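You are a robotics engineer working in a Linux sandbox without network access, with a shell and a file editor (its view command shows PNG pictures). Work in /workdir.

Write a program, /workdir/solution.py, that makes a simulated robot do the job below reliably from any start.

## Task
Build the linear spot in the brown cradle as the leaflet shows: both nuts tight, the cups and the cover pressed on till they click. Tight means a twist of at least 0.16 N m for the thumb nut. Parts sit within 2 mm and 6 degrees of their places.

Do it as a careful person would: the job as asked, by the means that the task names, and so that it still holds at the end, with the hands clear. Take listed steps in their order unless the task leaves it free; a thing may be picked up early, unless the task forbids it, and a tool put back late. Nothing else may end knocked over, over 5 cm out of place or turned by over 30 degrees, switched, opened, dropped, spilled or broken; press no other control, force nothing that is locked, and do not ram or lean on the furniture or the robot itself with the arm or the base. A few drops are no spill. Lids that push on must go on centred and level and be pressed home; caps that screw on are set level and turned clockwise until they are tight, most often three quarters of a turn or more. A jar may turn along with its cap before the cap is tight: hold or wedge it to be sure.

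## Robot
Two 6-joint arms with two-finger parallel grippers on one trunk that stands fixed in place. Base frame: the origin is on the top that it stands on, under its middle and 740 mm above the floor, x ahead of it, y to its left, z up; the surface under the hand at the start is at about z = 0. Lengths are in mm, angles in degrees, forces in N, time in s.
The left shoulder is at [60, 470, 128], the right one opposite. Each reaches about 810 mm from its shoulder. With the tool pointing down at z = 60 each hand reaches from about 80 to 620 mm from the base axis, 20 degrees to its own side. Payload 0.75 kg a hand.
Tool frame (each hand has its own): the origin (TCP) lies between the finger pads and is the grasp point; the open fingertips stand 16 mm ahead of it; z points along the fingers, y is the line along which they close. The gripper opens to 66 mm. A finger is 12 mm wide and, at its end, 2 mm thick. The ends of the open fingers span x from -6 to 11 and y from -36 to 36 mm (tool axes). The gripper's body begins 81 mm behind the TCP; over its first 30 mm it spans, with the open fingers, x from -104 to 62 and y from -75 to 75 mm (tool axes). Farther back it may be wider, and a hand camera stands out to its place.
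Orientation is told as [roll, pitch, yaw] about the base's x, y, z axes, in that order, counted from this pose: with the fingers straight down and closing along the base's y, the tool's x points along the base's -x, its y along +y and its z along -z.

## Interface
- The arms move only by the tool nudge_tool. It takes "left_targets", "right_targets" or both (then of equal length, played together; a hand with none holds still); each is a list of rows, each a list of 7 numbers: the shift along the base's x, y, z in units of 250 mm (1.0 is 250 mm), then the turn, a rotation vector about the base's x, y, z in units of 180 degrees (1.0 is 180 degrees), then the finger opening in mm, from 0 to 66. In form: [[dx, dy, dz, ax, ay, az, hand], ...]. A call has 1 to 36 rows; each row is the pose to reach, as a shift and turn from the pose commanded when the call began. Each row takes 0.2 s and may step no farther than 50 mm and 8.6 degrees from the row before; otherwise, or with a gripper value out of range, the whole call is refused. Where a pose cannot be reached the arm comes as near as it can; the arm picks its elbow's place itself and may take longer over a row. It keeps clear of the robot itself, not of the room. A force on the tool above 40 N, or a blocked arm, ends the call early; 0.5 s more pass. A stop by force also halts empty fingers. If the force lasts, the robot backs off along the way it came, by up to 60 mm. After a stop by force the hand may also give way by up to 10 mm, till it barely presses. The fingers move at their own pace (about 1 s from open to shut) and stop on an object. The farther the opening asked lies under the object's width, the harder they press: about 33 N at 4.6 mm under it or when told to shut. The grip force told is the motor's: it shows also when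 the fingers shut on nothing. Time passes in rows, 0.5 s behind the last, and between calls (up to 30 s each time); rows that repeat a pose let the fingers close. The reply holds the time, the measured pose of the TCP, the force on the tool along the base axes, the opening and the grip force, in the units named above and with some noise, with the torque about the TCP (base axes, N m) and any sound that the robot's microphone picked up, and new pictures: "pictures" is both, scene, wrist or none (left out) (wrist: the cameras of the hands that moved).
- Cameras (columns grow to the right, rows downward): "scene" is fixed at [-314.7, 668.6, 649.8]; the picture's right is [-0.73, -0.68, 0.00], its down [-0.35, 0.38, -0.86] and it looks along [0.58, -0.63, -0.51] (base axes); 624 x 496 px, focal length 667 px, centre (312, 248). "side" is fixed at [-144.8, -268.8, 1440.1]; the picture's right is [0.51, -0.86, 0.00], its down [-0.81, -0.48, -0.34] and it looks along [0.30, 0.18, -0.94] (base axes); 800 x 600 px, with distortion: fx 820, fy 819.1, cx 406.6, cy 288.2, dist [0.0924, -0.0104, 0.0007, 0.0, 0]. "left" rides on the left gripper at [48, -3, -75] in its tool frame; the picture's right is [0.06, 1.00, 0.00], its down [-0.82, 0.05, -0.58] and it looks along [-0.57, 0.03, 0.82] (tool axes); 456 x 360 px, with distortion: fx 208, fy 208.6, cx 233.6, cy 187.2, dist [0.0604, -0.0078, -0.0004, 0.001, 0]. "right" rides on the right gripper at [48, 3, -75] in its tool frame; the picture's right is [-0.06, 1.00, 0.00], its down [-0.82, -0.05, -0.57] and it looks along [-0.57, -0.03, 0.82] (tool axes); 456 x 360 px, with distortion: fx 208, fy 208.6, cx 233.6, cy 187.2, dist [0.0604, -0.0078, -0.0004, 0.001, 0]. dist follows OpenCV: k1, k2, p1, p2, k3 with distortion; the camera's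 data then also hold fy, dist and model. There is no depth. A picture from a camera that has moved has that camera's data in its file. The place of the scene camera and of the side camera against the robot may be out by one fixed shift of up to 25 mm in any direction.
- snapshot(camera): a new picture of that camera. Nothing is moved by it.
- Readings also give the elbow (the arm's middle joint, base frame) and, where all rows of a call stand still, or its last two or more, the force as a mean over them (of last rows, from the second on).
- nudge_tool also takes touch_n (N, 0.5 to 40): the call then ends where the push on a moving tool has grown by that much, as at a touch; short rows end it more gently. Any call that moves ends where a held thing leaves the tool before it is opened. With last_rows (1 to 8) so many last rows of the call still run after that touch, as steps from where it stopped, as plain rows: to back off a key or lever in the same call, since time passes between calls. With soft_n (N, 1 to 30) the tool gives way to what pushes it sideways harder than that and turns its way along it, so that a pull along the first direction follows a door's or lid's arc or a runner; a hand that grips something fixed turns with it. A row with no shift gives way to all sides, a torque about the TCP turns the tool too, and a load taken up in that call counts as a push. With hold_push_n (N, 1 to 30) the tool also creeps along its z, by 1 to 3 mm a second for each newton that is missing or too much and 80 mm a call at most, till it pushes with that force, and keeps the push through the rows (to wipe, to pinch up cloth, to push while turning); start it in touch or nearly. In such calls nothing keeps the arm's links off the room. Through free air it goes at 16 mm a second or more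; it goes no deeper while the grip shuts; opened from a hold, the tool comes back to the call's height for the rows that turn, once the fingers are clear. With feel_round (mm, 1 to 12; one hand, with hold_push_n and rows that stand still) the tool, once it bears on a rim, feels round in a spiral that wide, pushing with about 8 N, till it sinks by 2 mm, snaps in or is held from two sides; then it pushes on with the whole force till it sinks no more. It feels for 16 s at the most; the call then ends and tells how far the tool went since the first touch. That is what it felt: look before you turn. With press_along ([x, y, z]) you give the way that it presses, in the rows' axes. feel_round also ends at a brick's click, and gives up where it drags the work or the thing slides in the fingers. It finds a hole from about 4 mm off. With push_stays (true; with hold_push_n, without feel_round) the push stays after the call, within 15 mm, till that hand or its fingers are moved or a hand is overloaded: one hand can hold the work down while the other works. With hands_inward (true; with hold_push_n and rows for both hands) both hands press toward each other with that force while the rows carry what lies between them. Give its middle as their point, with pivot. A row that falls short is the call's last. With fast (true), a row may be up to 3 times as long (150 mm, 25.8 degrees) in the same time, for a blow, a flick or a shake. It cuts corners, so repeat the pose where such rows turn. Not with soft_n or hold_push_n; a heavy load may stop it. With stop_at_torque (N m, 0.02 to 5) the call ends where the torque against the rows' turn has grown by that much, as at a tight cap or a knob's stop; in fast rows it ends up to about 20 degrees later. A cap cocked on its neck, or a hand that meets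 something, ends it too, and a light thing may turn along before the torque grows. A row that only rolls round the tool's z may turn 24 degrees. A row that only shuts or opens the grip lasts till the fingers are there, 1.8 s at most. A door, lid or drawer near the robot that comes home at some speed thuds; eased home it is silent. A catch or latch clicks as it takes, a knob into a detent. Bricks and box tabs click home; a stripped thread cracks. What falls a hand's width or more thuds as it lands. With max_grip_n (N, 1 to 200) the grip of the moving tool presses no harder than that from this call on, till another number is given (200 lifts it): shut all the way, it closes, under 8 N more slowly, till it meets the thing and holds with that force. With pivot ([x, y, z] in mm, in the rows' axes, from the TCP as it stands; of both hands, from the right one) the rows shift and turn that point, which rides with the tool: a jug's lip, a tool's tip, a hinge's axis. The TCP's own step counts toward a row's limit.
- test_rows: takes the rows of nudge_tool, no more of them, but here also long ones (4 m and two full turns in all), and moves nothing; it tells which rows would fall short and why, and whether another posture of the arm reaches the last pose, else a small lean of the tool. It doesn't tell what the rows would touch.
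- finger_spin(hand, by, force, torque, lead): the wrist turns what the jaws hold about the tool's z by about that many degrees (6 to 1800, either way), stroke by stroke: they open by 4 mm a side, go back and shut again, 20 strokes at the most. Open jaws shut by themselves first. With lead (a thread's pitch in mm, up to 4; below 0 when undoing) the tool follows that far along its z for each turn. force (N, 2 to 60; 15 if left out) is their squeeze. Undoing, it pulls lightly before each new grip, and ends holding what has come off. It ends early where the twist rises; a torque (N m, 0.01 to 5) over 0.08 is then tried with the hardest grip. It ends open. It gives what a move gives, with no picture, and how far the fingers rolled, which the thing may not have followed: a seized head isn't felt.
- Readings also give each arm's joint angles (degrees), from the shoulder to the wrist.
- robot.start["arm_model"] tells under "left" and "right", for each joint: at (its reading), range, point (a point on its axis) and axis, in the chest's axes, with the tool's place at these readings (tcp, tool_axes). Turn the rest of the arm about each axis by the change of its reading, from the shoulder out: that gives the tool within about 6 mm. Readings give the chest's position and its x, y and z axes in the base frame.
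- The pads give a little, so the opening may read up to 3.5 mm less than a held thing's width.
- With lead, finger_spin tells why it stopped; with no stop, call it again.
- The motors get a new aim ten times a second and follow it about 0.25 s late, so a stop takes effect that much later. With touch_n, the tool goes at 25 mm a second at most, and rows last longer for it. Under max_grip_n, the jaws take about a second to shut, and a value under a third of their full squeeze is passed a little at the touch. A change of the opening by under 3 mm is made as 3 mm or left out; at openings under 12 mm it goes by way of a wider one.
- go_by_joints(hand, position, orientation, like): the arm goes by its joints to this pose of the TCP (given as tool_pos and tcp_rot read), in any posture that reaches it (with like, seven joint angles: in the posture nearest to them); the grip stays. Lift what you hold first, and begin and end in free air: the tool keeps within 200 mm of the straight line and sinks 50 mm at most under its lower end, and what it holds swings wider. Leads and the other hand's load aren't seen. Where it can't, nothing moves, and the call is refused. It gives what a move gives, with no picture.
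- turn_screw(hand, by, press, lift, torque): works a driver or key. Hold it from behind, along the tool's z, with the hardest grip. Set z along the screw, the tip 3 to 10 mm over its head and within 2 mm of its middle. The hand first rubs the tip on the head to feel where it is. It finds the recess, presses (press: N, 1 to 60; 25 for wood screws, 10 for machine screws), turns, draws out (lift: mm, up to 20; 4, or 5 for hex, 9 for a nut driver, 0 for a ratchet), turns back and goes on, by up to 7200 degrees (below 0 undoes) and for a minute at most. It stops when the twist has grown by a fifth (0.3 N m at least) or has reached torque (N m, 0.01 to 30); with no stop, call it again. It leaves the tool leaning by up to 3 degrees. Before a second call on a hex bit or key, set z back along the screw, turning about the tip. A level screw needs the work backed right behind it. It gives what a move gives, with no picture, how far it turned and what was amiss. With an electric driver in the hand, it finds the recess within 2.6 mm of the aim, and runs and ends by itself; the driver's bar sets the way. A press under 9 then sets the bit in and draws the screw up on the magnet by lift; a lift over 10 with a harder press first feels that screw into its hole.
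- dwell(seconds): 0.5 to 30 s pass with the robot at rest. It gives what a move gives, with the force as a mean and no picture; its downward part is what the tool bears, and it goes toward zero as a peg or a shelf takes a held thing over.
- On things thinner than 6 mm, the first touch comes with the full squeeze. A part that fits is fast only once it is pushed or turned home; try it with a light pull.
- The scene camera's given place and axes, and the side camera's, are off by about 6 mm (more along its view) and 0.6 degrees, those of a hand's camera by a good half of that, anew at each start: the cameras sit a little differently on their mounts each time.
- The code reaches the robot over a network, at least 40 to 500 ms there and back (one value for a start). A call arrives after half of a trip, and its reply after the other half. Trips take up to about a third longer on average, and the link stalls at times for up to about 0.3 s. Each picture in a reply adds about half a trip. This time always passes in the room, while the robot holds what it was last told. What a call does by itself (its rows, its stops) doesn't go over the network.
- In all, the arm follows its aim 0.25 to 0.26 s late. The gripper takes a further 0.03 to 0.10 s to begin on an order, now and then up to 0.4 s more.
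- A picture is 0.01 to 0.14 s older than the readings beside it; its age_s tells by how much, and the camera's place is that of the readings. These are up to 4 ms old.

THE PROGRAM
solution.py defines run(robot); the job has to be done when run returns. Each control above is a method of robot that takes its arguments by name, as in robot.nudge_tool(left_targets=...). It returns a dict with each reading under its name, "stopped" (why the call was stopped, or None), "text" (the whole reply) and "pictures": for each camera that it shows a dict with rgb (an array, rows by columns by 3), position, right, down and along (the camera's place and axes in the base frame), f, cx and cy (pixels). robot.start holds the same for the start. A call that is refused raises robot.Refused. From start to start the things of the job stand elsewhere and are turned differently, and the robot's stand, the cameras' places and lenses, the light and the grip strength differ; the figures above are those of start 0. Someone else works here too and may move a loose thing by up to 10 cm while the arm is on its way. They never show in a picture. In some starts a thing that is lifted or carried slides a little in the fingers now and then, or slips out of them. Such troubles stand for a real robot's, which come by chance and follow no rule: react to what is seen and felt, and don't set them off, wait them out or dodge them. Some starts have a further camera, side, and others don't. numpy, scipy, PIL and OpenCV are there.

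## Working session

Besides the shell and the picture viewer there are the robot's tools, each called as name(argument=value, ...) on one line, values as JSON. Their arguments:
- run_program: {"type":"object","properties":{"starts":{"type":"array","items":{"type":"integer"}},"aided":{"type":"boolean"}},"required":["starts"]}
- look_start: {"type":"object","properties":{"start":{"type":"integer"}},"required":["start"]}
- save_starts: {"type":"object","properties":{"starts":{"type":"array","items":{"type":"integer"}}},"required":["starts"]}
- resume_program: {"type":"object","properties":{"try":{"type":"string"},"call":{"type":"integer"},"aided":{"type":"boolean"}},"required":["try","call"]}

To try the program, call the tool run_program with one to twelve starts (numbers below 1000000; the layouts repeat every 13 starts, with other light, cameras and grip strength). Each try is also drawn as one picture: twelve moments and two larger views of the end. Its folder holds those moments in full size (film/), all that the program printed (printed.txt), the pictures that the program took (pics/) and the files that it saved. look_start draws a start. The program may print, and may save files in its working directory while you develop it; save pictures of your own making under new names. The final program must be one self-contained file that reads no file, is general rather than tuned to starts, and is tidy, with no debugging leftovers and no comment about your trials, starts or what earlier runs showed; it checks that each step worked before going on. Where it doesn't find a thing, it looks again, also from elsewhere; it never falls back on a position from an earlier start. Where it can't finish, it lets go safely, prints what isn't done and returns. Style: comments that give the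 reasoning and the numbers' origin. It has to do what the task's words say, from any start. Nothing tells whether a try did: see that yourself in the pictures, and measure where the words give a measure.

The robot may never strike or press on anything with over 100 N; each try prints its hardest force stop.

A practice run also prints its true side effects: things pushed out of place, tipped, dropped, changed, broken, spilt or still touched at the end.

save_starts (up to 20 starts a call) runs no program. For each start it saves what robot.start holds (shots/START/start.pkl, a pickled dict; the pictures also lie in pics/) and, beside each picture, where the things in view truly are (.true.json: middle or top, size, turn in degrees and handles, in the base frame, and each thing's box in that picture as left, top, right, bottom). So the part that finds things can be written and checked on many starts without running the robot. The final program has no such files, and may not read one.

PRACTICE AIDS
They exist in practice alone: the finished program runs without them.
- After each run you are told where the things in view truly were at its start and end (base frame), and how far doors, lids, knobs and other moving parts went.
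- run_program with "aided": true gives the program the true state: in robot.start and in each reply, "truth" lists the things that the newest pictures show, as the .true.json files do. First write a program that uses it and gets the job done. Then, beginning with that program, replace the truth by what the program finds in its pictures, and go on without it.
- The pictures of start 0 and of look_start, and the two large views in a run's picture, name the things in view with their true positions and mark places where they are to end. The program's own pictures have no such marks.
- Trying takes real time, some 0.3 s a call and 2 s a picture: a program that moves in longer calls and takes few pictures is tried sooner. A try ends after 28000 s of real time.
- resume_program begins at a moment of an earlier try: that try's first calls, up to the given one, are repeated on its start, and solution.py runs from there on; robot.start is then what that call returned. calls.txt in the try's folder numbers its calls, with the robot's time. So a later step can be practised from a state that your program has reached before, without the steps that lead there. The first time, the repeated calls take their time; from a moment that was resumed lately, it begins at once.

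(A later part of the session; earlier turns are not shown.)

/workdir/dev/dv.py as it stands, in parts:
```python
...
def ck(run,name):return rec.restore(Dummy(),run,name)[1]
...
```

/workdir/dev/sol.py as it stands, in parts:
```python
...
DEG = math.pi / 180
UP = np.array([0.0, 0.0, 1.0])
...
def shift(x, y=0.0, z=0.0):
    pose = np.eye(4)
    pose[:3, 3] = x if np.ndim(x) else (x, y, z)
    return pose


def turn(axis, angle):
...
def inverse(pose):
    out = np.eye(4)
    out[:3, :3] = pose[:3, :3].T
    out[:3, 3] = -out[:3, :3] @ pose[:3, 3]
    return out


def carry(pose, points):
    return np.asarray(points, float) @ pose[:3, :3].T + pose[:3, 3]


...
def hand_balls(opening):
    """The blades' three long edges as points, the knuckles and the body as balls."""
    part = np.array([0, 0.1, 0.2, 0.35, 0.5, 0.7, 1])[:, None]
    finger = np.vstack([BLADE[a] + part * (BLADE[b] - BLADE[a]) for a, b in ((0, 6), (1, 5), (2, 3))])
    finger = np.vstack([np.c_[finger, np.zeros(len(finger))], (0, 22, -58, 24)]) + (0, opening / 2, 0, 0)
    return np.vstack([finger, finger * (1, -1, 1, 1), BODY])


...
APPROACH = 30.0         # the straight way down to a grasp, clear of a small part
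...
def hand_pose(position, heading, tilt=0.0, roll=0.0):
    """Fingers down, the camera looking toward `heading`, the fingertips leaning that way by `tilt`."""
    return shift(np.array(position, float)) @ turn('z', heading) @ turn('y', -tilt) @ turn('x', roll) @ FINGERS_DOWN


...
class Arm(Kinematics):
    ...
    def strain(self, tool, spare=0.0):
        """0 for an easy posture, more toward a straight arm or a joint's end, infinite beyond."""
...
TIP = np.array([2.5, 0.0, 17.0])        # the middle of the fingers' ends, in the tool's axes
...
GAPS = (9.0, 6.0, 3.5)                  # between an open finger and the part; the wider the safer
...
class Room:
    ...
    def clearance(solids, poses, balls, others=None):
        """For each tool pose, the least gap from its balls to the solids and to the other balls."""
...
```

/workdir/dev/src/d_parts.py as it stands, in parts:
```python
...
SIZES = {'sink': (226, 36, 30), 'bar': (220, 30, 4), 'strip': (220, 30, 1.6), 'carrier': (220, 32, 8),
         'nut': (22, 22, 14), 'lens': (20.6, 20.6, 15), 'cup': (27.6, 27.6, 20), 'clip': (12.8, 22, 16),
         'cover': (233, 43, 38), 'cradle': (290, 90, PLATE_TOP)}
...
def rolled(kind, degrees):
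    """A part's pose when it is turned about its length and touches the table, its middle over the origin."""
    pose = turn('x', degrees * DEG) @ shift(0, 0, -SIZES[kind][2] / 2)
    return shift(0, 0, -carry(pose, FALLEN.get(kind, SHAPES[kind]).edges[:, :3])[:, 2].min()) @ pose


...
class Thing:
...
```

```bash
cd /workdir/dev; sed -n 1,330p src/i_job.py
```

```text
# --------------------------------------------------------------------------------------
# The job.
# --------------------------------------------------------------------------------------
# In the leaflet's order. `places` run along the cradle. The rest are heights of the underside: when
# seated; at the gates, where the part meets something that it has to pass; and where it is let go.
Step = collections.namedtuple('Step', 'places seat gates let_go')
STEPS = {'sink': Step((0,), 10.0, (18.0,), 8.5), 'bar': Step((0,), 40.0, (64.0,), 39.0),
         'strip': Step((0,), 44.0, (64.0,), 43.0), 'carrier': Step((0,), 46.0, (64.0,), 44.6),
         'nut': Step(STUDS, 54.0, (64.0,), 56.6), 'lens': Step(CELLS, 48.0, (54.0,), 48.6),
         'cup': Step(CELLS, 54.0, (62.6,), 62.8), 'clip': Step(TABS, 25.0, (39.5,), 25.0),
         'cover': Step((0,), 36.3, (68.0, 51.0, 44.0), 37.0)}
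# These stand 1.5 mm proud till they snap; the cover more while one of its ends rests on a layer.
PRESSED = {'cup': 1.5, 'cover': 4.5}
LOADS = {'sink': 3.0, 'bar': 2.0, 'carrier': 0.4, 'cover': 0.6}         # N, from the arm's sag
HOVER = 6.0
# A part that misses twice is aimed a little differently, in case its place is misjudged: about half a taper's width.
AIMS = ((0, 0), (0, 0), (0, 1.2), (0, -1.2), (1.2, 0), (-1.2, 0))
TIGHT = 0.16 + 0.065                # N m: the task's figure, and the wrist's friction as a free nut shows it
# Radius about the shoulder, tilt and azimuths whose pictures cover an arm's half of the table.
SURVEY = ((175, -22, (20, -20, -60, -100)), (260, 0, (-85, -35, 15)),
          (390, 0, (5, -35, -75)), (470, 15, (-65, -35, -5)))
SWINGS = (0, 12, -12)                                       # degrees by which a repeated sweep is turned
CAMERA_DOUBT = spread(0.4, 0.12)                            # what calibration leaves
STACK_DOUBT = spread((0.8, 0.8, 0.05), (0.02, 0.02, 0.3))   # the play in the cradle


def note(*words):
    print(*words)


def gap_of(a, b):
    twist = to_twist(inverse(b) @ a)
    return np.r_[twist[:3], twist[3:] / DEG]


def levelled(pose, height):
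    return lying(*pose[:2, 3], yaw_of(pose), height)


def at_rest(pose):
    """A shadow can make a flat part seem 3 degrees askew, which would keep one finger off the table.
    What seems nearly level is level; a part that lies half on the rails slopes by 3.5 degrees or more."""
    if abs(pose[2, 0]) > 1.5 * DEG or pose[2, 2] < math.cos(5 * DEG):
        return pose
    return levelled(pose, pose[2, 3] * (pose[2, 3] > 3))


class Job:
    def __init__(self, robot):
        self.link = Link(robot)
        self.arms = [Arm(self.link, side) for side in ('left', 'right')]
        self.arms[0].other, self.arms[1].other = self.arms[::-1]
        self.room = Room(self.arms)
        self.source = None              # where the part in hand was taken from
        self.first_hold = None          # and how it lay in the fingers then
        self.last_seen = {}             # kind: where a part went missing
        self.searches = 0
        self.suspects = []              # lenses whose cells have looked empty

    @property
    def cradle(self):
        return self.room.fixed[0].pose

    # ---- Moving about ----
    @staticmethod
    def parking(arm):
        return arm.from_polar([0, 250, 190, 0, 0, 0])

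    def travel(self, arm, goal, opening=None):
        if arm.lost:
            arm.rise()
        arm.follow(self.room.route(arm, goal, opening or arm.opening), opening)

    def park(self, arm):
        if np.linalg.norm(arm.tool[:3, 3] - self.parking(arm)[:3, 3]) > 20:
            self.travel(arm, self.parking(arm))

    # ---- Looking ----
    def sweep(self, arm, swing):
        """At 200 mm the hand passes over everything, the leaflet included."""
        pictures = []
        for radius, tilt, azimuths in SURVEY:
            for azimuth in (np.array(azimuths) + swing) * DEG * arm.sign:
                place = arm.shoulder[:2] + radius * np.array([math.cos(azimuth), math.sin(azimuth)])
                self.travel(arm, hand_pose((*place, 200), azimuth, tilt * DEG), 66)
                pictures.append(arm.look())
        self.park(arm)
        return pictures

    def study_cradle(self, arm, seed):
        """Pictures of the cradle with the wrist bent many ways, which tells its joints' errors apart."""
        random, poses, solids = np.random.default_rng(seed), [], self.room.solids()
        for _ in range(3000):
            tool = hand_pose((0, 0, 0), -arm.sign * random.uniform(-50, 170) * DEG,
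                             random.uniform(-10, 35) * DEG, random.uniform(-20, 20) * DEG)
            target = carry(self.cradle, (arm.sign * np.sign(self.cradle[1, 0]) * random.uniform(0, 100), 15, PLATE_TOP))
            tool[:3, 3] = target - carry(tool @ arm.mount, unit((0, -0.35, 1)) * random.uniform(160, 240))
            # Uncalibrated, the hand may be 25 mm off, and the tallest part has 54.
            if (len(poses) < 10 and tool[2, 3] > 95 and arm.strain(tool, 6) < math.inf
                    and self.room.clearance(solids, [tool], hand_balls(66))[0] > 50):
                poses.append(tool)
        pictures = []
        for tool in sorted(poses, key=lambda pose: arm.polar(pose)[5]):
            self.travel(arm, tool)
            pictures.append(arm.look())
        self.park(arm)
        return pictures

    def without_leaflet(self, pictures):
        """Its white and its drawings would pass for parts."""
        board = [(0, y, z) for y in np.linspace(-211, 211, 30) for z in np.linspace(0, 298, 20)]
        for picture in pictures:
            picture.mask(carry(inverse(picture.pose) @ self.room.fixed[1].pose, board), 3)
        return pictures

    def take_stock(self, pictures, missing=None):
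        """The distinct kinds go first and rule out their places for the others."""
        top, self.room.loose = TopView(self.without_leaflet(pictures)), []
        for kind in ('strip', 'bar', 'cover', 'carrier', 'sink', 'nut', 'clip', 'cup', 'lens'):
            if self.goals(kind):
                self.room.loose += top.parts(kind, len(self.goals(kind)), self.room.solids(), kind == missing)
        note('stock', [(thing.kind, round(thing.score, 2), *map(round, thing.pose[:3, 3])) for thing in self.room.loose], len(self.room.loose))

    def find_cradle(self):
        """Finds it and calibrates both arms on it, if need be anew from other places. Gives the
        pictures. A sound calibration finds nine in ten of its edges."""
        for attempt, swing in enumerate(SWINGS):
            pictures = []
            for arm in self.arms:
                arm.errors[:] = 0
                own = self.sweep(arm, swing)
                arm.table_colour = np.median([np.median(picture.rgb[picture.clear], 0) for picture in own], 0)
                pictures += own
            top = TopView(pictures)
            for pose in top.cradles():
                self.room.fixed = [Thing('cradle', pose), Thing('leaflet', top.leaflet())]
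                for index, arm in enumerate(self.arms):
                    pictures += self.study_cradle(arm, 2 * attempt + index)
                if calibrate(self.arms, pictures, self.room.fixed[0]) > 0.8:
                    return pictures
        self.room.fixed = []
        raise Trouble('the cradle is not to be seen')

    def survey(self):
        for arm in self.arms:
            arm.reset(self.parking(arm))
        pictures = self.find_cradle()
        cradle, leaflet = self.room.fixed
        leaflet.pose = Fit(views_of(pictures, leaflet.pose, 20), leaflet.shape, TopView(pictures).leaflet(),
                           spread(5, 2), (7, 4, 2)).pose
        rails = Thing('rails', cradle.pose)
        self.room.fixed.append(rails)
        self.take_stock(pictures)
        # The parts that lie flat on the table spread the calibration over all of it.
        sightings = [(picture, cradle, cradle.shape) for picture in pictures]
        for thing in self.room.loose:
            if thing.kind not in ('bar', 'strip', 'sink') and abs(thing.pose[2, 3]) < 6:
                thing.pose = levelled(thing.pose, 0.0)
                sightings += [(picture, thing, thing.shape) for picture, _ in views_of(pictures, thing.pose)]
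        adjust(self.arms, sightings, (4, 2.5, 1.5, 1.5))
        note('calibration', cradle.pose[:2, 3], yaw_of(cradle.pose) / DEG)
        rails.pose = cradle.pose
        for thing in self.room.loose:
            thing.pose = Fit(views_of(pictures, thing.pose), thing.shape, thing.pose, spread(2, 1), (3, 1.5, 1.5)).pose

    def lose(self, thing):
        self.room.loose.remove(thing)
        self.last_seen[thing.kind] = thing.pose[:3, 3] * (1, 1, 0)

    def look_round(self, place, distance, slant):
        """Pictures of a place from three sides, by the nearer arm."""
        arm, pictures = min(self.arms, key=lambda arm: np.linalg.norm(arm.shoulder - place)), []
        self.park(arm.other)
        inward = lying(0, 0, math.atan2(*(arm.shoulder - place)[1::-1]))
        for way in ((slant, -slant, 1), (0.6 * slant, 0, 1), (slant, slant, 1)):
            tool = self.room.viewpoint(arm, place, [carry(inward, way)], distance, seed=self.searches)
            if tool is not None:
                self.travel(arm, tool, 66)
                pictures.append(arm.look())
        return self.without_leaflet(pictures)

    def examine(self, thing):
        """Which way up a round part lies shows only from near by, and with its height taken as known.
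        Tells whether the part is there."""
        if thing.kind not in ROUND:
            return True
        x, y, z = carry(thing.pose, (0, 0, SIZES[thing.kind][2] / 2))
        place = shift(x, y, min(LANDINGS, key=lambda level: abs(z - 10.5 - level)))
        pictures = self.look_round(place[:3, 3] + 7 * UP, 140, 0.8)
        seen = likeliest(pictures, thing.kind, place @ lies_of(thing.kind), spread((2, 2, 0.4), (1, 1, 10)),
                         self.room.solids(thing))
        note('  examined', self.link.robot.n, round(seen.score, 2), seen.pose[:3, 3], 'axis', seen.pose[:3, 2], 'was', thing.pose[:3, 2])
        if seen.score > 0.62:
            thing.pose = seen.pose
        return seen.score > 0.62

    def search(self, kind):
        """Looks for a part round where it went missing; else over the whole table."""
        self.searches += 1
        if kind in self.last_seen:
            place = self.last_seen.pop(kind)
            top = TopView(self.look_round(place, 240, 0.5), place[:2] - 190, place[:2] + 190)
            for thing in top.parts(kind, 1, self.room.solids(), True):
                note('  found', self.link.robot.n, round(thing.score, 2), thing.pose[:3, 3], thing.pose[:3, 2], 'near', place)
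                self.room.loose.append(thing)
                if self.examine(thing):
                    return
        for arm in self.arms:
            self.park(arm)
        swing = SWINGS[self.searches % 3]
        self.take_stock([picture for arm in self.arms for picture in self.sweep(arm, swing)], kind)
        found = [thing for thing in self.room.loose if thing.kind == kind]
        if not found:
            raise Trouble('no %s is to be seen' % kind)
        for thing in found:
            self.examine(thing)

    def aligned(self, views, things, near, doubt):
        """The rigid motion that brings some things to where the views show them."""
        frame = shift(near)
        shape = Shape().join(gather(things, 1.0), inverse(frame))
        cover = gather([thing for thing in self.room.things() if thing not in things])
        fit = Fit(views, shape, frame, doubt, (1.5 + 3 * doubt[0, 0] ** 0.5, 1.5, 1.5), cover)
        note('    aligned', [thing.kind for thing in things][:1], gap_of(fit.pose, frame), round(fit.score, 2), round(fit.count))
        return fit.pose @ inverse(frame)

    def steadied(self, picture, near, stack):
        """A view whose camera pose is corrected by where it shows the cradle and these parts on it."""
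        camera = picture.pose
        for things, doubt in ((self.room.fixed[:1], CAMERA_DOUBT), (stack, STACK_DOUBT)):
            if things:
                camera = inverse(self.aligned([(picture, camera)], things, near, doubt)) @ camera
        return picture, camera

    def follow_stack(self, pictures, near):
        """The assembly can slide in the cradle, and the carrier on the studs."""
        views = [self.steadied(picture, near, []) for picture in pictures]
        upper = [thing for thing in self.room.stack() if thing.kind in ('carrier', 'lens', 'cup')]
        for things, doubt in ((self.room.stack(), 2 * STACK_DOUBT), (upper, STACK_DOUBT / 4)):
            if things:
                motion = self.aligned(views, things, near, doubt)
                for thing in things:
                    thing.pose = levelled(motion @ thing.pose, thing.pose[2, 3])

    # ---- Taking ----
    def take(self, thing, transfer):
        arm, width = transfer.arm, span(thing.kind, inverse(transfer.grasp))
        thing.pose = at_rest(transfer.source)
        self.park(arm.other)
        self.travel(arm, shift(0, 0, APPROACH) @ thing.pose @ transfer.grasp, min(66, width + 30))
        self.refit(thing, arm.look(), spread((1.5, 1.5, 0.5), (0.5, 0.5, 2)))
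        arm.grip(width + 2 * transfer.gap)
        arm.go(shift(0, 0, 6) @ thing.pose @ transfer.grasp, step=10)
        self.refit(thing, arm.look(), spread((0.7, 0.7, 0.4), (0.4, 0.4, 1)))
        tool = thing.pose @ transfer.grasp
        arm.settle(tool, TIP, 1.0, 2 * DEG)
        # The fingertips ride over the thinnest parts unless they are pressed onto the table.
        on_table = thing.kind in ('bar', 'strip') and thing.pose[2, 3] < 5
        short = arm.lower(tool, TIP, -1.5 * on_table, 2.0)
        arm.relax(9.0 * on_table)
        note('  at grasp', gap_of(arm.tool, tool))
        if short > 4 or abs(arm.grip(0) - width + 1.0) > 3.2:
            self.lose(thing)
            raise Trouble('the fingers did not close on the ' + thing.kind)
        if on_table:
            arm.relax()
        arm.held, arm.hold, arm.load = thing, inverse(arm.tool) @ thing.pose, LOADS.get(thing.kind, 0.1)
        self.source = thing.pose
        self.in_hand(arm, spread((0.5, 2, 0.5), (1, 0.5, 2)), lifted=False)
        self.first_hold = arm.hold
        arm.rise()
        self.in_hand(arm, spread(0.7, 1))

    def refit(self, thing, picture, doubt):
        along = turn('z', yaw_of(thing.pose))
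        guesses = [shift(carry(along, (x, y, 0))) @ thing.pose for x in (0, -4, 4) for y in (0, -4, 4)]
        fit = best_fit([(picture, picture.pose)], thing.shape, guesses, within(thing.pose, doubt),
                       gather(self.room.things(thing)))
        note('  refit', thing.kind, gap_of(fit.pose, thing.pose), round(fit.score, 2), round(fit.count))
        if fit.score < 0.48:
            self.lose(thing)
            raise Trouble('the %s is not where it was' % thing.kind)
        thing.pose = fit.pose

    def in_hand(self, arm, doubt, lifted=True):
        """Finds the part in the fingers. Once lifted it can slide along the pads, and a long one
        can turn between them."""
        picture = arm.look()
        pitches = (0, -4, 4, -9, 9, -15, 15) if is_long(arm.held.kind) else (0,)
        slips = sorted(itertools.product((0, -5, 5), (0, 4, 8), pitches), key=np.linalg.norm) if lifted else [(0, 0, 0)]
        guesses = [shift(x, 0, z + 12) @ turn('y', pitch * DEG) @ shift(0, 0, -12) @ arm.hold for x, z, pitch in slips]
        fit = best_fit([(picture, arm.camera_on_tool())], arm.held.shape, guesses, within(arm.hold, doubt),
                       good=0.7, lead=0.15)
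        note('  in hand', gap_of(fit.pose, arm.hold), round(fit.score, 2), round(fit.count), arm.width)
        if fit.score < 0.4 or not arm.holds():
            raise Trouble('the %s has slipped' % arm.held.kind)
        arm.hold, arm.held.pose = fit.pose, picture.tool @ fit.pose

    # ---- Setting on ----
    def watch(self, arm, goal, height):
        """The own camera sees little beside a long part, and judges its pitch poorly. So the other
        one comes to where it sees the part's end from the side and from above."""
        watcher, across = arm.other, self.cradle[:3, 1]
        end = 95 * is_long(arm.held.kind) * np.sign(goal[1, 0]) * watcher.sign
        below = -15 if arm.held.kind == 'cover' else SIZES[arm.held.kind][2] / 2
        target = carry(levelled(goal, height), (end, 0, below))
        others = np.vstack([self.room.balls_of(arm) + (0, 0, z, 0) for z in (goal[2, 3] - height, 0, APPROACH)])
        tool = self.room.viewpoint(watcher, target, (across + UP, -across + UP), 135, others)
        if tool is None:
            return [arm]
        self.travel(watcher, tool, 66)
        return [watcher, arm]

    def measure(self, arm, goal, doubt, lookers):
        """Finds the held part against the assembly, and so how the hand in effect holds it."""
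        thing, pictures = arm.held, [looker.look() for looker in lookers]
        thing.pose = pictures[-1].tool @ arm.hold
        views = [self.steadied(picture, goal[:3, 3], self.room.stack()) for picture in pictures]
        guesses = [thing.pose @ shift(x) for x in ((0, -4, 4, -8, 8) if is_long(thing.kind) else (0,))]
        guesses.append(pictures[-1].tool @ self.first_hold)
        fit = best_fit(views, thing.shape, guesses, doubt, gather(self.room.things(thing)))
        note('  measured', gap_of(fit.pose, thing.pose), round(fit.score, 2), 'off', gap_of(fit.pose, goal))
        if fit.score < 0.55:
            return self.in_hand(arm, spread(1, 1.5))
        thing.pose, arm.hold = fit.pose, inverse(pictures[-1].tool) @ fit.pose

    def line_up(self, arm, gate, lookers):
        """Leaves the part hovering so that the shoulder lowers it straight through a gate, and
```

```bash
cd /workdir/dev; sed -n 330,790p src/i_job.py
```

```text
        """Leaves the part hovering so that the shoulder lowers it straight through a gate, and
        tells whether it is within the 2 mm that the tapers take up."""
        twist = (0.25 if is_long(arm.held.kind) else 1.5) * DEG
        arm.go(arm.over(gate @ inverse(arm.hold), HOVER), step=6)
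        for doubt, near in ((spread((2.5, 1, 1), 1), 0.9), (spread(0.4, 0.4), 0.45)):
            self.measure(arm, gate, doubt, lookers)
            off = arm.settle(gate @ inverse(arm.hold), arm.hold[:3, 3], near, twist)
            note('  settled', self.link.robot.n, arm.offset(gate @ inverse(arm.hold), arm.hold[:3, 3])[0] / (1, 1, DEG))
        return off < 2.0

    def lower_part(self, arm, place, height, force=4.0, sway=SWAY):
        """Lowers the held part toward a height, steering it down to a place. Gives the height reached."""
        reached = arm.lower(place @ inverse(arm.hold), arm.hold[:3, 3], height - place[2, 3], force, sway)
        note('  lowered to', height, self.link.robot.n, gap_of(arm.tool @ arm.hold, place), self.link.reply[arm.side + '_wrist_force'])
        return reached + place[2, 3]

    def thread(self, arm, goal, lookers):
        """Takes the held part through its gates and down. Tells whether it got there."""
        step = STEPS[arm.held.kind]
        for height in step.gates:
            gate, below = levelled(goal, height), max(height - 5, step.let_go)
            if (arm.tool @ arm.hold)[2, 3] < height + HOVER:
                arm.settle(gate @ inverse(arm.hold), arm.hold[:3, 3], 0.3, 0.2 * DEG)
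                note('  at the gate', gap_of(arm.tool @ arm.hold, levelled(goal, height)))
            elif not self.line_up(arm, gate, lookers):
                return False
            if all(self.lower_part(arm, gate, below, 4.0, sway) > below + 3 for sway in (SWAY, 2 * SWAY)):
                return False
        if below > step.let_go:
            self.lower_part(arm, goal, step.let_go, 2.0 if arm.held.kind == 'clip' else 4.0)
        x, y, z = (arm.tool @ arm.hold - goal)[:3, 3]
        return math.hypot(x, y) < 4 and z < max(10, step.let_go - step.seat + 4)

    def insert(self, arm, goal):
        """Gives the arms whose cameras see the part at its place."""
        top = STEPS[arm.held.kind].gates[0]
        above = levelled(goal, top + HOVER + 12)
        self.travel(arm, above @ inverse(arm.hold))
        lookers = [arm]
        for attempt in range(3):
            self.in_hand(arm, spread(1, 1.5))
            slid = np.linalg.norm(arm.hold[:3, 3] - self.first_hold[:3, 3]) > 1.3
            if len(lookers) == 1 and (is_long(arm.held.kind) or slid or attempt):
                lookers = self.watch(arm, goal, top + HOVER)
            if self.thread(arm, goal @ shift(*AIMS[arm.held.misses % len(AIMS)], 0), lookers):
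                return lookers
            arm.held.misses += 1
            arm.rise(above[2, 3] - (arm.tool @ arm.hold)[2, 3])
        raise Trouble('the %s does not go on' % arm.held.kind)

    def release(self, arm):
        thing = arm.held
        thing.pose, arm.held, arm.load = arm.tool @ arm.hold, None, 0.0
        arm.relax()
        arm.grip(span(thing.kind, arm.hold) + 7)
        if abs(arm.tool[2, 1]) > 0.5:
            # The hand leans sideways, with one finger under the part.
            arm.go(arm.tool @ shift(0, 0, -25), step=5)
        arm.rise()

    def set_down(self, arm, spot):
        thing = arm.held
        self.travel(arm, shift(0, 0, 15) @ spot @ inverse(arm.hold))
        self.in_hand(arm, spread(1, 1.5))
        arm.go(shift(0, 0, 4) @ spot @ inverse(arm.hold), step=5)
        self.lower_part(arm, spot, spot[2, 3] - 1.5, 2.0, 0.0)
        self.release(arm)
        thing.pose = shift(np.r_[thing.pose[:2, 3] - spot[:2, 3], 0]) @ spot
        if spot[2, 2] < 0.99:
            self.lose(thing)            # it was let go leaning, and has dropped onto a face

    # ---- Making fast ----
    def regrip(self, arm, seat, roll):
        """Takes a nut anew, with the wrist rolled back and the fingertips 6 mm over the nut's seat."""
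        arm.grip(SIZES['nut'][1] + 9)
        if arm.lost:
            arm.rise()
        tool = hand_pose(carry(seat, (0, 0, 6 + TIP[2])), 0.0)
        tool = tool @ turn('z', roll - arm.angles_for(tool)[5])
        arm.roll(roll, 22 * DEG)
        x, y, z = (arm.tool - tool)[:3, 3]
        if abs(z) > 3.0:
            arm.go(shift(0, 0, max(4.0, z - 15)) @ tool, step=8)
        if abs(z) > 3.0 or math.hypot(x, y) > 2.0:
            arm.settle(tool, np.zeros(3), 1.0, 5 * DEG)
            arm.lower(tool, np.zeros(3))
            arm.relax()
        note('   regrip', self.link.robot.n, arm.tool[:3, 3] - tool[:3, 3])
        if abs(arm.grip(0) - SIZES['nut'][1]) > 3:
            raise Trouble('the nut is not between the fingers')

    def tighten(self, arm, seat):
        """Turns on in steps of 3 degrees, and gives the highest torque. The pads slip at a reading of
        0.25 to 0.35 N m and would then walk off the nut, so it is taken anew instead."""
        best = 0.0
        for roll in np.array([0, -30, 20, -50]) * DEG:
            self.regrip(arm, seat, roll)
            torques = []
            while len(torques) < 8 and max(torques, default=0) < 0.3:
                torques.append(arm.roll(roll + 3 * DEG * (len(torques) + 1), 1.5 * DEG))
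            note('   torques', torques)
            arm.relax()
            best = max(best, *torques)
            if not TIGHT < best < 0.28:
                break
        return best

    def screw_down(self, arm, seat):
        """About six turns of 1 mm, in strokes of 240 degrees."""
        for _ in range(18):
            try:
                arm.roll(120 * DEG, 7.5 * DEG, stop_at_torque=0.1)
                note('   stroke', self.link.reply[arm.side + '_wrist_torque'][2], arm.tool[:3, 3] - seat[:3, 3])
            except Trouble:
                if self.tighten(arm, seat) > TIGHT:
                    arm.grip(SIZES['nut'][1] + 9)
                    return arm.rise()
            else:
                arm.relax()
                self.regrip(arm, seat, -120 * DEG)
        raise Trouble('the nut does not get tight')

    def upright_over(self, top, headings):
        """A leaning hand would bear on one side only: the arm and pose that stand best on a place."""
        options = [(arm.strain(shift(0, 0, APPROACH) @ tool, 2) + tilt, arm, tool)
                   for arm in self.arms for heading in headings for tilt in (3, 7, 11, 15)
                   for tool in [hand_pose(top, heading, tilt * DEG) @ shift(-TIP)]]
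        return min(options, key=lambda option: option[0])[1:]

    def shove(self, thing):
        """Ledges inside the cover's ends clear the layers by 1 mm, which is also the layers' play. An end
        that stays high has landed on one, and drops when the free cover is pushed its way; a level
        cover rests on the cups, and is pushed toward the middle. Shut fingers do that 8 mm under
        the top's edge, aiming 4 mm beyond the touch: about 3 N."""
        goal, rise = self.place_of(thing), thing.misfit[2, 2] - thing.misfit[0, 2]
        way = goal[:3, 0] * math.copysign(1, rise if abs(rise) > 1.4 else -thing.misfit[1, 0])
        end = carry(goal, (0, 0, 31.5)) - way * SIZES['cover'][0] / 2
        arm, tool = self.upright_over(end, yaw_of(goal) + np.array([90, -90]) * DEG)
        beside = shift(-14 * way) @ tool
        self.park(arm.other)
        self.travel(arm, shift(0, 0, APPROACH) @ beside, 0)
        for pose, step in ((beside, 6), (tool, 1.5), (beside, 4)):
            arm.go(pose, step=step)
            note('  shoved', arm.side, way, carry(arm.tool, TIP) - end, self.link.reply[arm.side + '_wrist_force'])
        arm.rise()

    def press(self, thing):
        """Both fingertips press till it snaps: on the cover beside its middle hole, and in a cup
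        as a wedge, which centres itself 6 mm deep where fingertips on the rim would tip it."""
        goal = self.place_of(thing)
        if thing.kind == 'cup':
            top, opening, depths, turns = (0, 0, 21), 11, (3, 10), np.arange(0, 360, 15)
        else:
            top, opening, depths, turns = (16, 0, 39.2), 28, (-4, 3), np.array([0, 180])
        arm, tool = self.upright_over(carry(goal, top), yaw_of(goal) + turns * DEG)
        self.park(arm.other)
        self.travel(arm, shift(0, 0, APPROACH) @ tool, 66)
        picture, camera = self.steadied(arm.look(), goal[:3, 3], self.room.stack())
        self.count_lenses([picture])
        if self.suspects:
            raise Trouble('a lens has left its cell')
        tool = picture.pose @ inverse(camera) @ tool
        arm.go(shift(0, 0, 7) @ tool, opening, step=6)
        arm.settle(tool, TIP, 0.5, 5 * DEG)
        snaps = self.link.snaps
        with contextlib.suppress(Trouble):
            depth = -arm.lower(tool, TIP, -9, 3.0)
            note('  touch', arm.side, depth, gap_of(arm.tool, tool), arm.width, math.degrees(math.acos(-tool[2, 2])))
            if depths[0] < depth < depths[1]:
                arm.push(TIP)
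        # Also after a stop the wedge is drawn together, or it would take the cup along.
        arm.grip(opening - 4)
        arm.rise()
        if self.link.snaps == snaps:
            self.check_seat(thing, [arm], PRESSED[thing.kind])
            thing.presses += 1
            if thing.kind == 'cover' and thing.presses % 4 == 0:
                self.loosen(thing)
            raise Trouble('the %s did not click' % thing.kind)
        return arm

    def loosen(self, thing):
        """The part is to be taken off and set on anew."""
        self.room.set_on.remove(thing)
        self.room.loose.append(thing)

    def inspections(self, thing, goal, lookers):
        """Pictures of a place, first from where the hands are, then from the side by each arm."""
        for looker in lookers:
            looker.grip(66)
        yield [looker.look() for looker in lookers]
        across, middle = self.cradle[:3, 1], carry(goal, (0, 0, SIZES[thing.kind][2] / 2))
        for arm in (lookers[-1], lookers[-1].other):
            self.park(arm.other)
            tool = self.room.viewpoint(arm, middle, (UP + across, UP - across), 170 if is_long(thing.kind) else 135)
            if tool is not None:
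                self.travel(arm, tool, 66)
                yield [arm.look()]

    def check_seat(self, thing, lookers, proud=0.0):
        """Finds a part at its place, or up to so many mm over it. Heights are judged poorly from
        above, so only after the views from the side does it count as loose again."""
        goal, fits = self.place_of(thing), []
        tilts, slides = ((0, -2, 2, -5, 5), (0, -4, 4)) if is_long(thing.kind) else ((0,), (0,))
        guesses = [goal @ shift(x, 0, z) @ turn('y', tilt * DEG) for z in (0, 4, 8) for tilt in tilts for x in slides]
        ends = [(end * SIZES[thing.kind][0] / 2, 0, 0) for end in (-1, 0, 1)]
        thing.pose = goal
        for pictures in self.inspections(thing, goal, lookers):
            if thing.kind == 'cup':
                self.count_lenses(pictures)
            views = [self.steadied(picture, goal[:3, 3], self.room.stack(thing)) for picture in pictures]
            fit = best_fit(views, thing.shape, guesses, spread(1.5, 1.5), gather(self.room.things(thing)))
            off = carry(inverse(goal) @ fit.pose, ends)
            note('  seat', thing.kind, self.link.robot.n, gap_of(fit.pose, goal), round(fit.score, 2), round(fit.count))
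            if fit.score > 0.5 and np.hypot(*off[1, :2]) < 3.0 and off[:, 2].max() < 3.0 + proud:
                # A round part is centred by its seat, and more exactly than a picture tells.
                thing.pose = levelled(goal if thing.kind in ROUND else fit.pose, goal[2, 3] + min(proud, 1.5))
                thing.misfit = off
                return pictures
            fits.append(fit)
        fit = max(fits, key=lambda fit: fit.score)
        thing.pose = fit.pose
        self.loosen(thing)
        if fit.score < 0.6:
            self.lose(thing)
        raise Trouble('the %s is not seated' % thing.kind)

    def accept(self, thing, lookers):
        pictures = self.check_seat(thing, lookers)
        self.room.set_on.remove(thing)
        self.room.built.append(thing)
        self.follow_stack(pictures, thing.pose[:3, 3])
        note('  sink at', gap_of(self.room.built[0].pose, self.cradle)[[0, 1, 5]])

    # ---- A jolt can throw lenses out of their cells till the cups are pressed on ----
    def cup_over(self, lens):
        return next((thing for thing in self.room.things()
                     if thing.kind == 'cup' and math.dist(thing.pose[:2, 3], lens.pose[:2, 3]) < 12), None)

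    def open_lenses(self):
        built = self.room.built
        return [thing for thing in built if thing.kind == 'lens' and self.cup_over(thing) not in built]

    def is_gone(self, lens, picture):
        """A lens is half as bright again as the table, an empty cell darker than the table. The points
        lie in the cell's mouth, or on the lens's top, which a cup shows up to 36 degrees off its axis."""
        cup, eye = self.cup_over(lens), picture.pose[:3, 3]
        points = carry(lens.pose, [(x, y, 15 if cup else 6) for x in (0, -3, 3) for y in (0, -3, 3)])
        pixels = picture.project(carry(inverse(picture.pose), points))
        beside = gather([thing for thing in self.room.things(lens) if thing.kind in ROUND and thing is not cup])
        shown = picture.shows(pixels).all() and not beside.hides(points, eye, 1.5).any()
        steep = cup is None or unit(eye - points[0])[2] > math.cos(36 * DEG)
        return shown and steep and np.median(picture.sample(pixels[None])[..., 1]) < 0.95 * picture.arm.table_colour[1]

    def count_lenses(self, pictures):
        self.suspects += [lens for lens in self.open_lenses() for picture in pictures if self.is_gone(lens, picture)]

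    def clear_away(self, thing):
        """Takes a part off the assembly and sets it on the table."""
        options = self.room.transfers([thing], self.room.free_spots(thing), APPROACH, False)[0]
        if not any(options):
            raise Trouble('neither arm can take the %s off' % thing.kind)
        if thing in self.room.set_on:
            self.loosen(thing)
        transfer = min(filter(None, options), key=lambda transfer: transfer.cost)
        self.take(thing, transfer)
        self.set_down(transfer.arm, transfer.goal)

    def review(self, lens):
        """A near look at a bare cell. Its lens may be seated, gone, or lie on it any way up."""
        mouth = shift(carry(lens.pose, (0, 0, 6)))
        pictures = self.look_round(mouth[:3, 3] + 7 * UP, 140, 0.8)
        doubt, known = spread((2, 2, 0.4), (1, 1, 10)), self.room.solids(lens)
        seated = likeliest(pictures, 'lens', [lens.pose], doubt, known)
        strayed = likeliest(pictures, 'lens', mouth @ lies_of('lens'), doubt, known)
        note('  review', self.link.robot.n, lens.pose[:3, 3], [self.is_gone(lens, picture) for picture in pictures], seated.score, gap_of(seated.pose, lens.pose), strayed.score, strayed.pose[:3, 3], strayed.pose[:3, 2])
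        if any(self.is_gone(lens, picture) for picture in pictures):
            self.room.built.remove(lens)
        elif strayed.score > max(0.62, seated.score + 0.05):
            self.room.built.remove(lens)
            self.room.loose.append(strayed)

    def review_lenses(self):
        """Bares the doubtful cells and looks at all bare ones, since the same jolt has hit them."""
        for lens in self.open_lenses():
            cup = self.cup_over(lens)
            if cup in self.room.loose or (cup and lens in self.suspects):
                self.clear_away(cup)
        for lens in self.open_lenses():
            if self.cup_over(lens) is None:
                self.review(lens)
        self.suspects = []

    # ---- The order of work ----
    def places(self, kind):
        step, base = STEPS[kind], self.cradle
        for thing in self.room.built:
            if thing.kind == 'sink' or (thing.kind == 'carrier' and kind in ('lens', 'cup')):
                base = thing.pose
        return [levelled(base, step.seat) @ lying(x, 0, math.pi * (x < 0)) for x in step.places]

    def place_of(self, thing):
        return min(self.places(thing.kind), key=lambda place: math.dist(place[:2, 3], thing.pose[:2, 3]))

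    def goals(self, kind):
        """The places that are still free for a kind of part."""
        taken = [thing.pose[:2, 3] for thing in self.room.built + self.room.set_on if thing.kind == kind]
        return [goal for goal in self.places(kind) if all(math.dist(goal[:2, 3], place) > 12 for place in taken)]

    def is_done(self, kind):
        return sum(thing.kind == kind for thing in self.room.built) == len(STEPS[kind].places)

    def choose(self, kind):
        """Pairs the loose parts with the free places so that few need a second hand. A part that
        lies on the assembly goes first."""
        things, goals = [thing for thing in self.room.loose if thing.kind == kind], self.goals(kind)
        for thing in things:
            if thing.has_fallen:
                transfer = (kind in ROUND and self.room.righting(thing, 80)) or self.room.righting(thing, 60)
                if transfer is None:
                    self.lose(thing)
                    raise Trouble('neither arm can set the %s upright' % kind)
                return thing, transfer, False
        things = [thing for thing in things if thing.pose[2, 3] > 20] or things
        rise = STEPS[kind].gates[0] - STEPS[kind].seat + HOVER + 12
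        table = self.room.transfers(things, goals, rise)
        costs = np.array([[min(transfer.cost, 40) if transfer else 50 for transfer in row] for row in table])
        row, column = min(zip(*linear_sum_assignment(costs)), key=lambda pair: costs[pair])
        # At a cost of 10 the arm is stretched out or leans far; two easy transfers are safer.
        detour = self.room.detour(things[row], goals[column], rise) if costs[row, column] > 10 else None
        if detour and detour.cost + 6 < costs[row, column]:
            return things[row], detour, False
        if table[row][column] is None:
            self.lose(things[row])
            raise Trouble('neither arm can bring the %s to its place' % kind)
        return things[row], table[row][column], True

    def bring(self, kind):
        """Sets one part on its place, or brings it within the other arm's reach."""
        if not any(thing.kind == kind for thing in self.room.loose):
            self.search(kind)
        thing, transfer, direct = self.choose(kind)
        arm = transfer.arm
        note(kind.upper(), self.link.robot.n, round(self.link.reply['t']), arm.side, direct, round(transfer.cost, 1), thing.pose[:3, 3], transfer.goal[:3, 3], 'tilt', round(math.degrees(math.acos(-transfer.grasp[2, 2]))), transfer.gap)
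        self.room.failed.append(transfer.source @ transfer.grasp)
        self.take(thing, transfer)
        self.room.failed.pop()
        if not direct:
            return self.set_down(arm, transfer.goal)
        lookers = self.insert(arm, transfer.goal)
        self.room.loose.remove(thing)
        self.room.set_on.append(thing)
        if kind == 'nut':
            thing.pose, arm.held, arm.load = transfer.goal, None, 0.0
            self.screw_down(arm, transfer.goal)
        else:
            self.release(arm)
        if kind in PRESSED:
            self.follow_stack(self.check_seat(thing, lookers, PRESSED[kind]), thing.pose[:3, 3])
        else:
            self.accept(thing, lookers)

    def fasten(self, thing):
        """Presses a part home, or takes up one whose fitting was broken off."""
        goal = self.place_of(thing)
        arm = min(self.arms, key=lambda arm: math.dist(arm.shoulder, goal[:3, 3]))
        if thing.kind == 'cover' and thing.misfit[:, 2].max() > 2.6:     # 1.5 mm if free, 4 on the bar
            self.shove(thing)
        if thing.kind in PRESSED:
            arm = self.press(thing)
        elif thing.kind == 'nut':
            self.check_seat(thing, [arm], 7.0)
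            self.park(arm.other)
            self.travel(arm, hand_pose(carry(goal, (0, 0, 40 + TIP[2])), arm.polar(goal)[0]), 66)
            self.regrip(arm, goal, -120 * DEG)
            self.screw_down(arm, goal)
        self.accept(thing, [arm])

    def advance(self, kind):
        """All cups are set on before the first is pressed: a jolt could throw a bare lens out of its cell."""
        if self.suspects:
            self.review_lenses()
        elif self.goals(kind):
            self.bring(kind)
        else:
            self.fasten(next(thing for thing in self.room.set_on if thing.kind == kind))

    def put_back(self, arm):
        """A part that is still held goes to where it lay, or to a free place if that was on the assembly."""
        arm.rise()
        self.set_down(arm, self.source if self.source[2, 3] < 20 else self.room.free_spots(arm.held)[0])

    def put_down(self, arm):
        """However it lies in the fingers, lowers it till it meets the table at the nearest free place."""
        spot = self.room.free_spots(arm.held, arm.tool[:3, 3])[0]
        tool = shift(spot[:3, 3] - (arm.tool @ arm.hold)[:3, 3]) @ arm.tool
        self.travel(arm, shift(0, 0, 20) @ tool)
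        self.bring_down(arm)

    @staticmethod
    def bring_down(arm):
        arm.lower(shift(0, 0, -(arm.tool @ arm.hold)[2, 3]) @ arm.tool, TIP, -3, 3.0, 0.0)
        arm.relax()

    def recover(self):
        """Leaves both hands empty and clear of the work. Nothing is let go in the air."""
        for arm in self.arms:
            for rid_of in (self.put_back, self.put_down, self.bring_down):
                if arm.held is not None and arm.holds():
                    with contextlib.suppress(Trouble):
                        rid_of(arm)
                        break
            if arm.held is not None:
                arm.held.pose = arm.tool @ arm.hold
                self.lose(arm.held)
                arm.held, arm.load = None, 0.0
            if arm.tool[2, 3] < 110:
                with contextlib.suppress(Trouble):
                    arm.grip(arm.width + 8)
                    arm.rise()

    def build(self):
        self.survey()
        for kind in STEPS:
            self.finish(kind)

    def finish(self, kind):
        """Each part may need a second hand, a press and a second try, and a few more turns are spare."""
        reason = None
        for _ in range(4 * len(STEPS[kind].places) + 6):
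            if kind == 'cup' and not self.is_done('lens'):
                self.finish('lens')
            try:
                self.advance(kind)
            except Trouble as trouble:
                note('TROUBLE', self.link.robot.n, trouble)
                print('Trying the %s again: %s.' % (kind, trouble))
                reason = trouble
                self.recover()
            if self.is_done(kind):
                return
        raise Trouble('the %s could not be fitted (%s)' % (kind, reason))


def run(robot):
    job = Job(robot)
    try:
        job.build()
        print('The spot is built.')
    except Trouble as trouble:
        missing = [kind for kind in STEPS if not job.is_done(kind)]
        print('Stopped: %s. Not done: %s.' % (trouble, ', '.join(missing)))
    for arm in job.arms:
        with contextlib.suppress(Trouble):
            job.park(arm)
```

```bash
cd /workdir/dev; cat > t66.py <<'EOF'
from dv import *
job=ck('067_start94','1143');room=job.room
print([(t.kind,np.round(t.pose[:3,3])) for t in room.loose+room.set_on+room.fixed])
def mk(p,ax):
    lean=math.acos(ax[2])/DEG;r=rolled('lens',lean);a0=math.atan2(r[1,2],r[0,2])
    P=turn('z',math.atan2(ax[1],ax[0])-a0)@r;P[:3,3]=p;return Thing('lens',P)
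room.loose=[t for t in room.loose if t.kind!='lens']
for th in(mk((116.8,127.9,10.4),(-.84,-.54,0)),mk((242,63,5.9),(-.44,.74,.51))):
  room.loose.append(th)
  kind='lens';height=15
  lean = math.acos(np.clip(th.pose[2, 2], -1, 1)) / DEG
  lie=rolled(kind,lean)
  solids=room.solids(th)
  for heading,tilt in [(90,48),(90,30),(90,10),(-90,0),(-90,10),(-90,-12),(-90,-32),(-90,20)]:
    tool=th.pose@inverse(lie)@hand_pose(carry(lie, (0, 0, 0.6 * height)), heading * DEG, tilt * DEG) @ shift(UP * 2 - TIP)
    out=[]
    for gap in GAPS:
        balls = hand_balls(SIZES[kind][1] + 2 * gap)
        out.append((round(room.clearance(solids,[tool],balls[balls[:,3]==0])[0],1),round(room.clearance(solids,[tool],balls[balls[:,3]>0])[0],1)))
    print(round(lean),heading,tilt,np.round(tool[:3,3]),np.round(tool[:3,2],2),out,[round(max(a.strain(shift(0,0,z)@tool,2) for z in (0,APPROACH)),1) for a in job.arms])
  room.loose.remove(th)
EOF
PYTHONPATH=.:$PYTHONPATH python t66.py; grep -n "def rolled" -A22 src/d_parts.py; grep -n "def lies_of" -A16 src/*.py; grep -n "has_fallen" -B1 -A4 src/d_parts.py
```

```text
[('cover', array([ 598., -247.,    0.])), ('clip', array([ 428., -159.,   -0.])), ('clip', array([192., -73.,   0.])), ('cup', array([ 482., -254.,   -0.])), ('cup', array([ 449., -426.,    0.])), ('cup', array([146.,   0.,  -0.])), ('cup', array([  89., -142.,   -0.])), ('cup', array([ 294., -430.,    0.])), ('lens', array([117., 128.,  10.])), ('lens', array([217.,  -8.,  15.])), ('cradle', array([386.,  41.,   0.])), ('leaflet', array([546., 114.,   4.])), ('rails', array([386.,  41.,   0.]))]
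90 90 48 [101. 118.  22.] [ 0.63  0.4  -0.67] [(44.6, -43.4), (45.2, -43.4), (45.7, -43.4)] [1.6, 0.2]
90 90 30 [105. 120.  25.] [ 0.42  0.27 -0.87] [(56.8, -5.0), (57.3, -5.0), (57.8, -5.0)] [1.3, 0.1]
90 90 10 [109. 123.  26.] [ 0.15  0.09 -0.98] [(78.4, 53.0), (78.8, 53.0), (79.2, 53.0)] [0.7, inf]
90 -90 0 [107. 122.  25.] [-0.  0. -1.] [(87.8, 27.1), (88.3, 27.1), (88.7, 27.1)] [0.0, inf]
90 -90 10 [109. 123.  26.] [-0.15 -0.09 -0.98] [(92.7, 48.4), (95.6, 48.4), (97.9, 48.4)] [0.0, inf]
90 -90 -12 [105. 120.  25.] [ 0.17  0.11 -0.98] [(76.0, 4.9), (76.5, 4.9), (77.0, 4.9)] [0.0, 3.3]
90 -90 -32 [101. 118.  22.] [ 0.45  0.29 -0.85] [(60.1, -26.8), (60.6, -26.8), (61.2, -26.8)] [0.0, 0.2]
90 -90 20 [112. 125.  25.] [-0.29 -0.18 -0.94] [(93.5, 71.8), (96.4, 71.8), (98.8, 71.8)] [0.1, inf]
59 90 48 [233.  78.  22.] [ 0.38 -0.64 -0.67] [(78.5, 70.7), (81.3, 72.8), (83.6, 74.5)] [inf, inf]
59 90 30 [235.  74.  25.] [ 0.26 -0.43 -0.87] [(77.7, 68.7), (80.6, 70.8), (82.9, 72.5)] [0.9, inf]
59 90 10 [238.  70.  26.] [ 0.09 -0.15 -0.98] [(76.5, 65.9), (79.2, 68.0), (81.6, 69.8)] [0.0, inf]
59 -90 0 [237.  72.  25.] [-0. -0. -1.] [(70.6, 65.0), (73.0, 67.1), (75.0, 68.9)] [inf, 3.1]
59 -90 10 [238.  70.  26.] [-0.09  0.15 -0.98] [(67.3, 63.5), (69.5, 65.6), (71.4, 67.5)] [inf, 0.6]
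59 -90 -12 [235.  74.  25.] [ 0.11 -0.18 -0.98] [(73.2, 66.8), (75.9, 68.9), (78.0, 70.6)] [inf, inf]
59 -90 -32 [233.  78.  22.] [ 0.27 -0.46 -0.85] [(74.6, 69.5), (77.4, 71.5), (79.8, 73.2)] [inf, inf]
59 -90 20 [239.  67.  25.] [-0.17  0.29 -0.94] [(62.7, 62.0), (65.0, 63.9), (66.9, 65.2)] [inf, 0.0]
132:def rolled(kind, degrees):
133-    """A part's pose when it is turned about its length and touches the table, its middle over the origin."""
134-    pose = turn('x', degrees * DEG) @ shift(0, 0, -SIZES[kind][2] / 2)
135-    return shift(0, 0, -carry(pose, FALLEN.get(kind, SHAPES[kind]).edges[:, :3])[:, 2].min()) @ pose
136-
137-
138-def lies_of(kind):
139-    """How a part can come to rest after a fall: upright, on its side or, if round, upside down.
140-    A lens can also lie on its taper."""
141-    if kind in ROUND:
142-        sides = [rolled(kind, lean) for lean in ((90, 59) if kind == 'lens' else (90,))]
143-        turned = [turn('z', yaw * DEG) @ lie for lie in sides for yaw in range(0, 360, 30)]
144-        return [np.eye(4), rolled(kind, 180)] + turned
145-    return [np.eye(4)] + [turn('z', yaw) @ rolled(kind, 90) for yaw in (0, math.pi) if kind in ('sink', 'cover')]
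146-
147-
148-class Thing:
149-    def __init__(self, kind, pose, score=1.0):
150-        self.kind, self.pose, self.score = kind, pose, score
151-        self.misses = 0                 # times that it was held up on the way to its seat
152-        self.presses = 0                # that brought no click
153-        self.misfit = np.zeros((3, 3))  # where its ends and middle were last seen, in its place's frame
154-
src/d_parts.py:138:def lies_of(kind):
src/d_parts.py-139-    """How a part can come to rest after a fall: upright, on its side or, if round, upside down.
src/d_parts.py-140-    A lens can also lie on its taper."""
src/d_parts.py-141-    if kind in ROUND:
src/d_parts.py-142-        sides = [rolled(kind, lean) for lean in ((90, 59) if kind == 'lens' else (90,))]
src/d_parts.py-143-        turned = [turn('z', yaw * DEG) @ lie for lie in sides for yaw in range(0, 360, 30)]
src/d_parts.py-144-        return [np.eye(4), rolled(kind, 180)] + turned
src/d_parts.py-145-    return [np.eye(4)] + [turn('z', yaw) @ rolled(kind, 90) for yaw in (0, math.pi) if kind in ('sink', 'cover')]
src/d_parts.py-146-
src/d_parts.py-147-
src/d_parts.py-148-class Thing:
src/d_parts.py-149-    def __init__(self, kind, pose, score=1.0):
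src/d_parts.py-150-        self.kind, self.pose, self.score = kind, pose, score
src/d_parts.py-151-        self.misses = 0                 # times that it was held up on the way to its seat
src/d_parts.py-152-        self.presses = 0                # that brought no click
src/d_parts.py-153-        self.misfit = np.zeros((3, 3))  # where its ends and middle were last seen, in its place's frame
src/d_parts.py-154-
155-    @property
156:    def has_fallen(self):
157-        return self.pose[2, 2] < 0.6
158-
159-    @property
160-    def shape(self):
161:        return FALLEN[self.kind] if self.has_fallen and self.kind in FALLEN else SHAPES[self.kind]
162-
163-
164-def gather(things, weight=0.0):
165-    """Some things as one shape. The lenses' edges are too faint to count among the others."""
```

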